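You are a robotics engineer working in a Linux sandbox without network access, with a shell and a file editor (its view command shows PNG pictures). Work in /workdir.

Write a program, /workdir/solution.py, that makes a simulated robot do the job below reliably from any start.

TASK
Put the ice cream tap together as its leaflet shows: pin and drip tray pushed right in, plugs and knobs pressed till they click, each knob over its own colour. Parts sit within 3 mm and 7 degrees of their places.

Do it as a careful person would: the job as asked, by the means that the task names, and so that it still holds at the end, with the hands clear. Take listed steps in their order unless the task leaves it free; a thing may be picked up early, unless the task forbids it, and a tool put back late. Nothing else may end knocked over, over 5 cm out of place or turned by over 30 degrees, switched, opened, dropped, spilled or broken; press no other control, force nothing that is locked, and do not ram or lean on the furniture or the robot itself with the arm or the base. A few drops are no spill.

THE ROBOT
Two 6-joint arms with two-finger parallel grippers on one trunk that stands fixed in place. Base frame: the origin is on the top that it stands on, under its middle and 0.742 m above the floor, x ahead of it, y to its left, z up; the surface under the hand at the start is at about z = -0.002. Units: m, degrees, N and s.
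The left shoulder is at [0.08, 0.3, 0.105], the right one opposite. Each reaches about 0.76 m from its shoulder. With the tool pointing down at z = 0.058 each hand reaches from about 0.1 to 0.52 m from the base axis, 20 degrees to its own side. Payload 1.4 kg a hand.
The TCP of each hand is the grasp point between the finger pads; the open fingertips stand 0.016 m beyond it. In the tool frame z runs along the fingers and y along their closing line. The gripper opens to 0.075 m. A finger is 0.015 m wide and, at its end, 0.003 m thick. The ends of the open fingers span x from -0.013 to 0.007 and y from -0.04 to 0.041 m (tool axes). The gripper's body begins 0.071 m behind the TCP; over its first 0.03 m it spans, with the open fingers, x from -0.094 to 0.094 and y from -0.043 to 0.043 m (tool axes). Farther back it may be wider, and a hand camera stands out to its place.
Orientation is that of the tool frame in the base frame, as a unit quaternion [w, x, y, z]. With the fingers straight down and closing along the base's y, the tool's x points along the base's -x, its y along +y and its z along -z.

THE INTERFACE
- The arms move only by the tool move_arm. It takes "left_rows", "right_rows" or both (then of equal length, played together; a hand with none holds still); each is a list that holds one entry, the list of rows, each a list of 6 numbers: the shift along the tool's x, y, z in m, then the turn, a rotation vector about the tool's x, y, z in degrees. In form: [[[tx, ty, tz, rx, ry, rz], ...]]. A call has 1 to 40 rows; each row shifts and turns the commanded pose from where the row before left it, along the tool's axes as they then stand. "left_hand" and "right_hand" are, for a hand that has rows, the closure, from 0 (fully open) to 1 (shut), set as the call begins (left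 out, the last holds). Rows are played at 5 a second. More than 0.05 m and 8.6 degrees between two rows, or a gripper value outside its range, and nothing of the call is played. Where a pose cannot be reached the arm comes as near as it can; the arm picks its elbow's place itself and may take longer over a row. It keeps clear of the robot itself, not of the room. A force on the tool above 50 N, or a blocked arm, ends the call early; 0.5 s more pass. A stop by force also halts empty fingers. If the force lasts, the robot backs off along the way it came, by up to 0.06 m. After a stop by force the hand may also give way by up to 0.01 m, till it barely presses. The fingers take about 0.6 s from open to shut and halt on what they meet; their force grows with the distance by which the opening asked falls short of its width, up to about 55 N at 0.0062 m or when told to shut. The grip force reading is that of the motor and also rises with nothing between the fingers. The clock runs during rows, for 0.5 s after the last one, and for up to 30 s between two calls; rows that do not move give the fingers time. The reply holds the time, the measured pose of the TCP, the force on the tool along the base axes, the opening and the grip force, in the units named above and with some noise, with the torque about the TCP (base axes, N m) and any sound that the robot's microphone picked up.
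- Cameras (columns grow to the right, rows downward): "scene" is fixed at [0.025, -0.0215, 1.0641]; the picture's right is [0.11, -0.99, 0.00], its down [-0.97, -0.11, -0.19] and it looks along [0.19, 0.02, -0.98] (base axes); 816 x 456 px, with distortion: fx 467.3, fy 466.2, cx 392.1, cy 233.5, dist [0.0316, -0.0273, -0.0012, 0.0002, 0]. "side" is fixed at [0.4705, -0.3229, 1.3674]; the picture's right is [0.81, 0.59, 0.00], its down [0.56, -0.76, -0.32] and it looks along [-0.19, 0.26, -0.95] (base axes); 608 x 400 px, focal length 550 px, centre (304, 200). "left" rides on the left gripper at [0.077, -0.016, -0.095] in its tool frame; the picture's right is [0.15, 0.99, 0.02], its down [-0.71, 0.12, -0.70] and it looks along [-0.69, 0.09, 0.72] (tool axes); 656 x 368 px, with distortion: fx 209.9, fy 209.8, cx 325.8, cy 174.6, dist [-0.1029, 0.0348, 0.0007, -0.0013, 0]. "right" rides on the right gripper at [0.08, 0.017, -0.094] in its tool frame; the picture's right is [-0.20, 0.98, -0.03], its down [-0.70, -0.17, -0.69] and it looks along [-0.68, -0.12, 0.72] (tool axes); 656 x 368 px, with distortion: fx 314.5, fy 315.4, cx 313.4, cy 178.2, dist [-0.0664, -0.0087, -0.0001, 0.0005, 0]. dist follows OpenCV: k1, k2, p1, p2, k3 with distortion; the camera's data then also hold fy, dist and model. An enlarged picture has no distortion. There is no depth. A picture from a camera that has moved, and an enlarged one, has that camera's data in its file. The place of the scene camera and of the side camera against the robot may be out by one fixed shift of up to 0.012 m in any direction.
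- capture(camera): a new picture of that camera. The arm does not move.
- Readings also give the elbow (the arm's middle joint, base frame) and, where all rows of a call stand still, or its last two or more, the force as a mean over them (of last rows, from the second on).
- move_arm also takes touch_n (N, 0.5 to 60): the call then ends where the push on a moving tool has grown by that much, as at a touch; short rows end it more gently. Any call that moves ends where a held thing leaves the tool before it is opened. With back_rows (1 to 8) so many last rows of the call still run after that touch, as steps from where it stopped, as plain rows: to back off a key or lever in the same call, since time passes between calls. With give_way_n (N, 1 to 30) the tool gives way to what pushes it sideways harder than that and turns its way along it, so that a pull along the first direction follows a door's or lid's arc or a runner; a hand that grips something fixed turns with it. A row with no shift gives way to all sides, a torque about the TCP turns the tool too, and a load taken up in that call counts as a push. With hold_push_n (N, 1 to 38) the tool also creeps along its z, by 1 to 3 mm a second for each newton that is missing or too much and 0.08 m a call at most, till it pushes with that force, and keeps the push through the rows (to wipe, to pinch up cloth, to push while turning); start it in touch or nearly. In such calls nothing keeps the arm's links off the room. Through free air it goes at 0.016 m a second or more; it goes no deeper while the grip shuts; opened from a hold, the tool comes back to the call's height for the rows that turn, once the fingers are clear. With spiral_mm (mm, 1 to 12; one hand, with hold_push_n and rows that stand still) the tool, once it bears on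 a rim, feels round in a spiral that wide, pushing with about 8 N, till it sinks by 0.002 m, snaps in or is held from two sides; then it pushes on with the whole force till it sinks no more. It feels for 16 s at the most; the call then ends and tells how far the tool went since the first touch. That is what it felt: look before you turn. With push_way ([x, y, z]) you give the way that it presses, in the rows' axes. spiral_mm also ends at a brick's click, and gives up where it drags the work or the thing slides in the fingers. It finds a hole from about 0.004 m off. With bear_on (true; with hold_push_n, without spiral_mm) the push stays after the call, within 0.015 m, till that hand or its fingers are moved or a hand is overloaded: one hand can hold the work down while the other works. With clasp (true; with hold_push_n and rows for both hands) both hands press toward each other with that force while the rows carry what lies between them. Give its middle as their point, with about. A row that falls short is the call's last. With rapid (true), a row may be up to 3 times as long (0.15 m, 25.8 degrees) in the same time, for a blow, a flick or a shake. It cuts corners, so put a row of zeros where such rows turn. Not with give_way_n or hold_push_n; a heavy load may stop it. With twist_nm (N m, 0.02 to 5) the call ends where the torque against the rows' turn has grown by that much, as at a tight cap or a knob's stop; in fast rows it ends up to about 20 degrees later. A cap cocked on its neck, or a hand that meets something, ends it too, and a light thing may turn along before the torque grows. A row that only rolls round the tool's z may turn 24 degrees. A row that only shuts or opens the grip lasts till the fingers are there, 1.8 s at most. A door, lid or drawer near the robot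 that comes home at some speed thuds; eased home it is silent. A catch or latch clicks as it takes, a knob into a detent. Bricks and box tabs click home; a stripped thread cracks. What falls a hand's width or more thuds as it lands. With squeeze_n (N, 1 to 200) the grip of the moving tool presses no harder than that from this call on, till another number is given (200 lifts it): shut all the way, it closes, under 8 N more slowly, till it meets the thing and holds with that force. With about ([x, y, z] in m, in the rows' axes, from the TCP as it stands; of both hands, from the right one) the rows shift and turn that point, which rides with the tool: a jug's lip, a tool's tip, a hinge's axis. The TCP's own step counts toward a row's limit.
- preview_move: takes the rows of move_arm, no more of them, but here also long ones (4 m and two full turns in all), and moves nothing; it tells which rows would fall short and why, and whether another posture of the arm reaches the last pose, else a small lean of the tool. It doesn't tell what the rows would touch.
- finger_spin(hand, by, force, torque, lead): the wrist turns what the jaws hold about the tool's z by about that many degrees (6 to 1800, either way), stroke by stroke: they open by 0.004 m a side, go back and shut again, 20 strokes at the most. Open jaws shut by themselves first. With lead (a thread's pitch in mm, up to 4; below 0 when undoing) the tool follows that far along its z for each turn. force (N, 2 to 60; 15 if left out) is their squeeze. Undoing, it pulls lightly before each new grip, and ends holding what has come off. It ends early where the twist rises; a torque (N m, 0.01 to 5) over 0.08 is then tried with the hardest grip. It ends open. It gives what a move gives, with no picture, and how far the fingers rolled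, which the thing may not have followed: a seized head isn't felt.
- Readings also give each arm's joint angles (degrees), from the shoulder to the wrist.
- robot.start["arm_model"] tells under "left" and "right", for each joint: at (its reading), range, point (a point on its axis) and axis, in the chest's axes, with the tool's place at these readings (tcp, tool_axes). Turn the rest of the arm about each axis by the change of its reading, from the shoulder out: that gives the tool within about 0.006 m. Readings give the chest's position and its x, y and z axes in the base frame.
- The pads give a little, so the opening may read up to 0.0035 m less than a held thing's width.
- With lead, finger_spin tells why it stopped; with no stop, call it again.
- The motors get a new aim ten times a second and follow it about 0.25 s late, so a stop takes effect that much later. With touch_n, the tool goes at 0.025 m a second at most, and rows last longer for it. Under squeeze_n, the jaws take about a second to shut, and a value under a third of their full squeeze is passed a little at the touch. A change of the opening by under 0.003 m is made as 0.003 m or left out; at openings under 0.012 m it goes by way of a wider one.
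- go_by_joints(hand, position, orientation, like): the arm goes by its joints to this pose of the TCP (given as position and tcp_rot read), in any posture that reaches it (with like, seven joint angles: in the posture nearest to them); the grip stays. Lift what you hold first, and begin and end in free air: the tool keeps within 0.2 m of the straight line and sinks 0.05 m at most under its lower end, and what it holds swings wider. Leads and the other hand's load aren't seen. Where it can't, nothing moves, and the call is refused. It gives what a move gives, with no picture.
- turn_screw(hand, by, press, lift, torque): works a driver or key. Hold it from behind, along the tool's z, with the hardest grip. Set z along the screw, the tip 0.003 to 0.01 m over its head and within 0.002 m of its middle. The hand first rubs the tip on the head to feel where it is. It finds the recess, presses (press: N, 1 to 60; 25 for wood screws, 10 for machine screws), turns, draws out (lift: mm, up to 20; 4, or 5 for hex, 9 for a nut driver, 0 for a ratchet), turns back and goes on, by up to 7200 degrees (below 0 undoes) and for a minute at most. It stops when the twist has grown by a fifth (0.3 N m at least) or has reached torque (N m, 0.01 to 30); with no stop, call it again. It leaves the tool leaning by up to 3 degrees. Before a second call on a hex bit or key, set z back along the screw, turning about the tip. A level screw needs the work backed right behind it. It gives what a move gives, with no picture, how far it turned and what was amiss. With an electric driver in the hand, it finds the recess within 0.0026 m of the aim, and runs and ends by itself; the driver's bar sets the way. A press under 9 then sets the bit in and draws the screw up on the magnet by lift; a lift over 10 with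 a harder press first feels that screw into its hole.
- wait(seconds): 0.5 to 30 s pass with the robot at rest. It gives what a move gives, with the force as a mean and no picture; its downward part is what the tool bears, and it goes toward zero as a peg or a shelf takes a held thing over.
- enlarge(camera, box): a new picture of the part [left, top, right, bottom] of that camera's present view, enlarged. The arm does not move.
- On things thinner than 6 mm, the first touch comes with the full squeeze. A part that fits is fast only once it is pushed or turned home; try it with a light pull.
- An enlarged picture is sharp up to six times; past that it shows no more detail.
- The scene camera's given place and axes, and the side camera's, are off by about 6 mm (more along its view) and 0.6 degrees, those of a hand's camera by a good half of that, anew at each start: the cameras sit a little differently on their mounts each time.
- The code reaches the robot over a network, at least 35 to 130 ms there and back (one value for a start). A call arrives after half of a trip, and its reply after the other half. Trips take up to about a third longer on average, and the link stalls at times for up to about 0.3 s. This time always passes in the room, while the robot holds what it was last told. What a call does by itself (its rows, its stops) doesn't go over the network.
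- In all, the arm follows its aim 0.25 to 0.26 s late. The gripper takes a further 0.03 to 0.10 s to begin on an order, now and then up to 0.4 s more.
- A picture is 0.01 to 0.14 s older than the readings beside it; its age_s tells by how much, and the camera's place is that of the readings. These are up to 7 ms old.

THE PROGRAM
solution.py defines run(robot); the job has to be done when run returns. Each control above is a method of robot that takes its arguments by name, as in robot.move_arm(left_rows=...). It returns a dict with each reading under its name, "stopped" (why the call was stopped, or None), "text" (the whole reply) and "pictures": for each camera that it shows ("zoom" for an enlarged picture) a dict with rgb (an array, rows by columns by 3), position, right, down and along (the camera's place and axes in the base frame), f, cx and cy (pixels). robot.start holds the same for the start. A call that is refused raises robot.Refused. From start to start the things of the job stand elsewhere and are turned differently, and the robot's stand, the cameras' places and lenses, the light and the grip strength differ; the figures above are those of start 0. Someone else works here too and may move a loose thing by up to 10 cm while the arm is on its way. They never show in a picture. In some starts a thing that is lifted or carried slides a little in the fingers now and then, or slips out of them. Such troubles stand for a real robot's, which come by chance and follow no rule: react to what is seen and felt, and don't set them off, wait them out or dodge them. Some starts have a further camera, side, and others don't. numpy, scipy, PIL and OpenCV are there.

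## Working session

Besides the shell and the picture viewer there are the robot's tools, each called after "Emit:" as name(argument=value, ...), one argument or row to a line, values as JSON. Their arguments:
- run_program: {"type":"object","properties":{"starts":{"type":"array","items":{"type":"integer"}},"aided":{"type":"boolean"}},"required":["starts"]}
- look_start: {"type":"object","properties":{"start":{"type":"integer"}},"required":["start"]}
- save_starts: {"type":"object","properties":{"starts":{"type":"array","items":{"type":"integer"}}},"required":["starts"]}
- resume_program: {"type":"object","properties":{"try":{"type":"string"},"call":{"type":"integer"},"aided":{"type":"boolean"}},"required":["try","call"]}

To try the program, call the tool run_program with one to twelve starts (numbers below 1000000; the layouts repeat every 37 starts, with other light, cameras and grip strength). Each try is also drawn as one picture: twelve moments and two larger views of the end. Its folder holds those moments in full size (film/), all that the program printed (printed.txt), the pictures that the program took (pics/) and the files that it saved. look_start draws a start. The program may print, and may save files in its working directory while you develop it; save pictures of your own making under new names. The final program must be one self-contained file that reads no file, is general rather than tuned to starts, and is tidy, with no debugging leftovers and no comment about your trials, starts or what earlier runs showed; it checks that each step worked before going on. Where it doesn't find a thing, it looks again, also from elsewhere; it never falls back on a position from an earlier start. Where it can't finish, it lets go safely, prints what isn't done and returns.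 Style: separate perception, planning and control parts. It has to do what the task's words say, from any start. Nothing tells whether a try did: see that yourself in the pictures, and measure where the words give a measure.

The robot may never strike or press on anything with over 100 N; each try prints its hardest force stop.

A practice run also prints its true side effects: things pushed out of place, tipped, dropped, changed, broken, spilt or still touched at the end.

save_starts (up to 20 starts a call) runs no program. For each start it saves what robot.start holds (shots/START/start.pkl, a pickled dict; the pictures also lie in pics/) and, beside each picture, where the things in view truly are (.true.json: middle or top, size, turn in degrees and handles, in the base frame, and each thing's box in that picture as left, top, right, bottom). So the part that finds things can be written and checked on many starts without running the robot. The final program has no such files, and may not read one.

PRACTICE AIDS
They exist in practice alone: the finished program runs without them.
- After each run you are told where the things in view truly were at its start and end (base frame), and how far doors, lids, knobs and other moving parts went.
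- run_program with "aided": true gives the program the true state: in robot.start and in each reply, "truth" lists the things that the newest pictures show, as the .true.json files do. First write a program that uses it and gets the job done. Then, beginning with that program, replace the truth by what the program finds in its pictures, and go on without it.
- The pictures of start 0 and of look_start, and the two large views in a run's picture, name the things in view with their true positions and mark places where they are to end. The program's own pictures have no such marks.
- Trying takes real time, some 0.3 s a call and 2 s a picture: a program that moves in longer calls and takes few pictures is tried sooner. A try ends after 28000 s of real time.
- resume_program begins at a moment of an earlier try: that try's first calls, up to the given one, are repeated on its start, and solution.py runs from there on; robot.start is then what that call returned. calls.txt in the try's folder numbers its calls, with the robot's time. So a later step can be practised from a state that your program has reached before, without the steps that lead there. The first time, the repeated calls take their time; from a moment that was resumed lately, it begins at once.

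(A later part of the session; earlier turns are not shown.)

View /workdir/tmp/m.png

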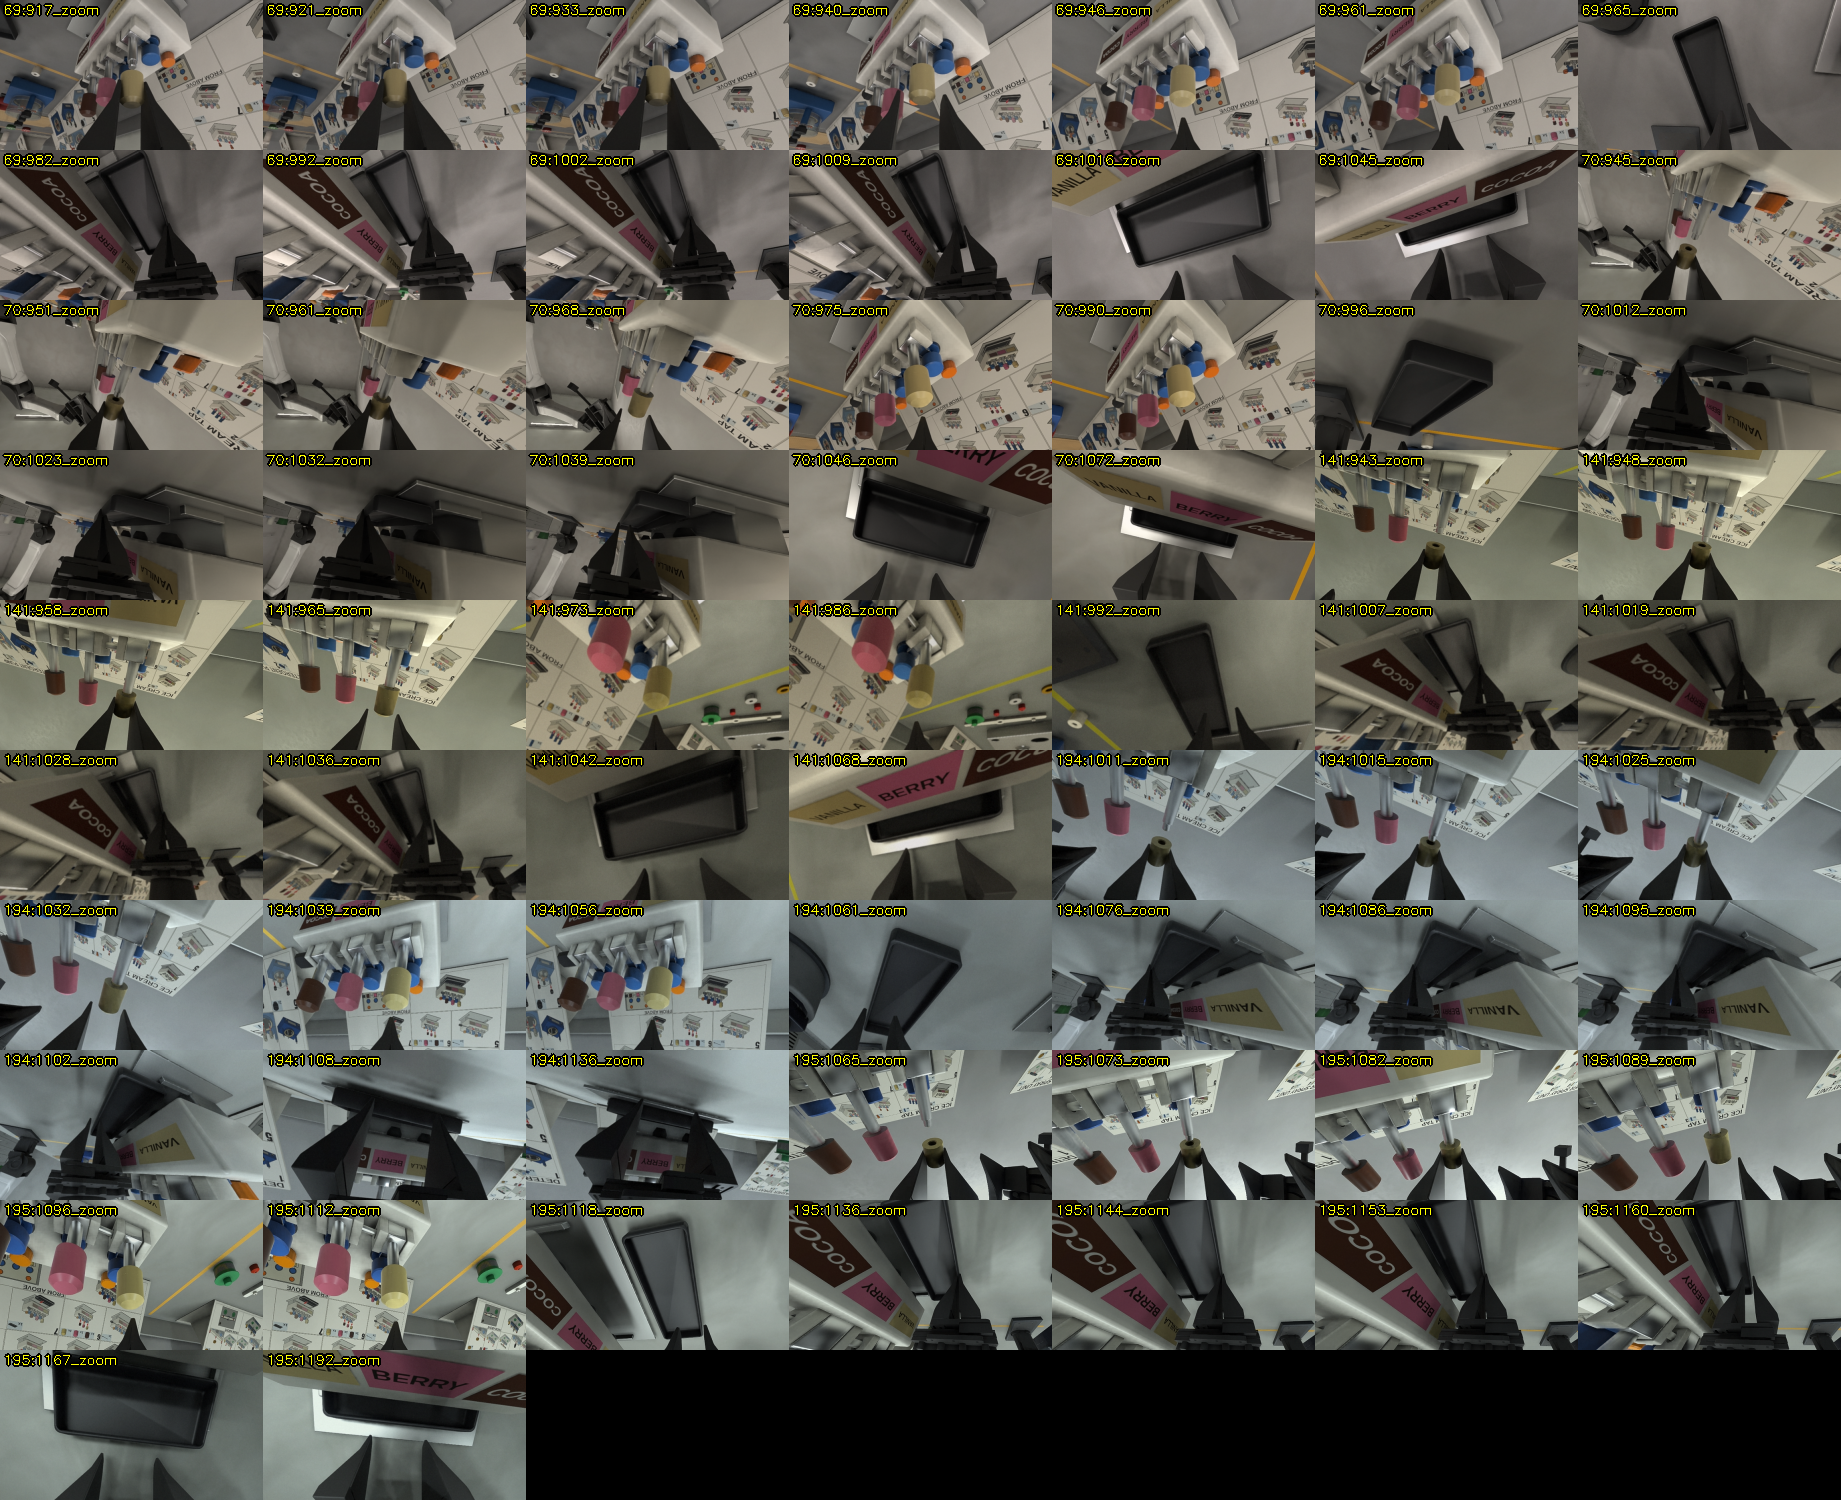

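```bash
cd /workdir && md5sum solution.py tmp/final_040.py runs/040_*/solution.py | awk '{print $1}' | sort | uniq -c
```

```text
     14 a7db03912e526763ae0cb00e3a8fc536
```

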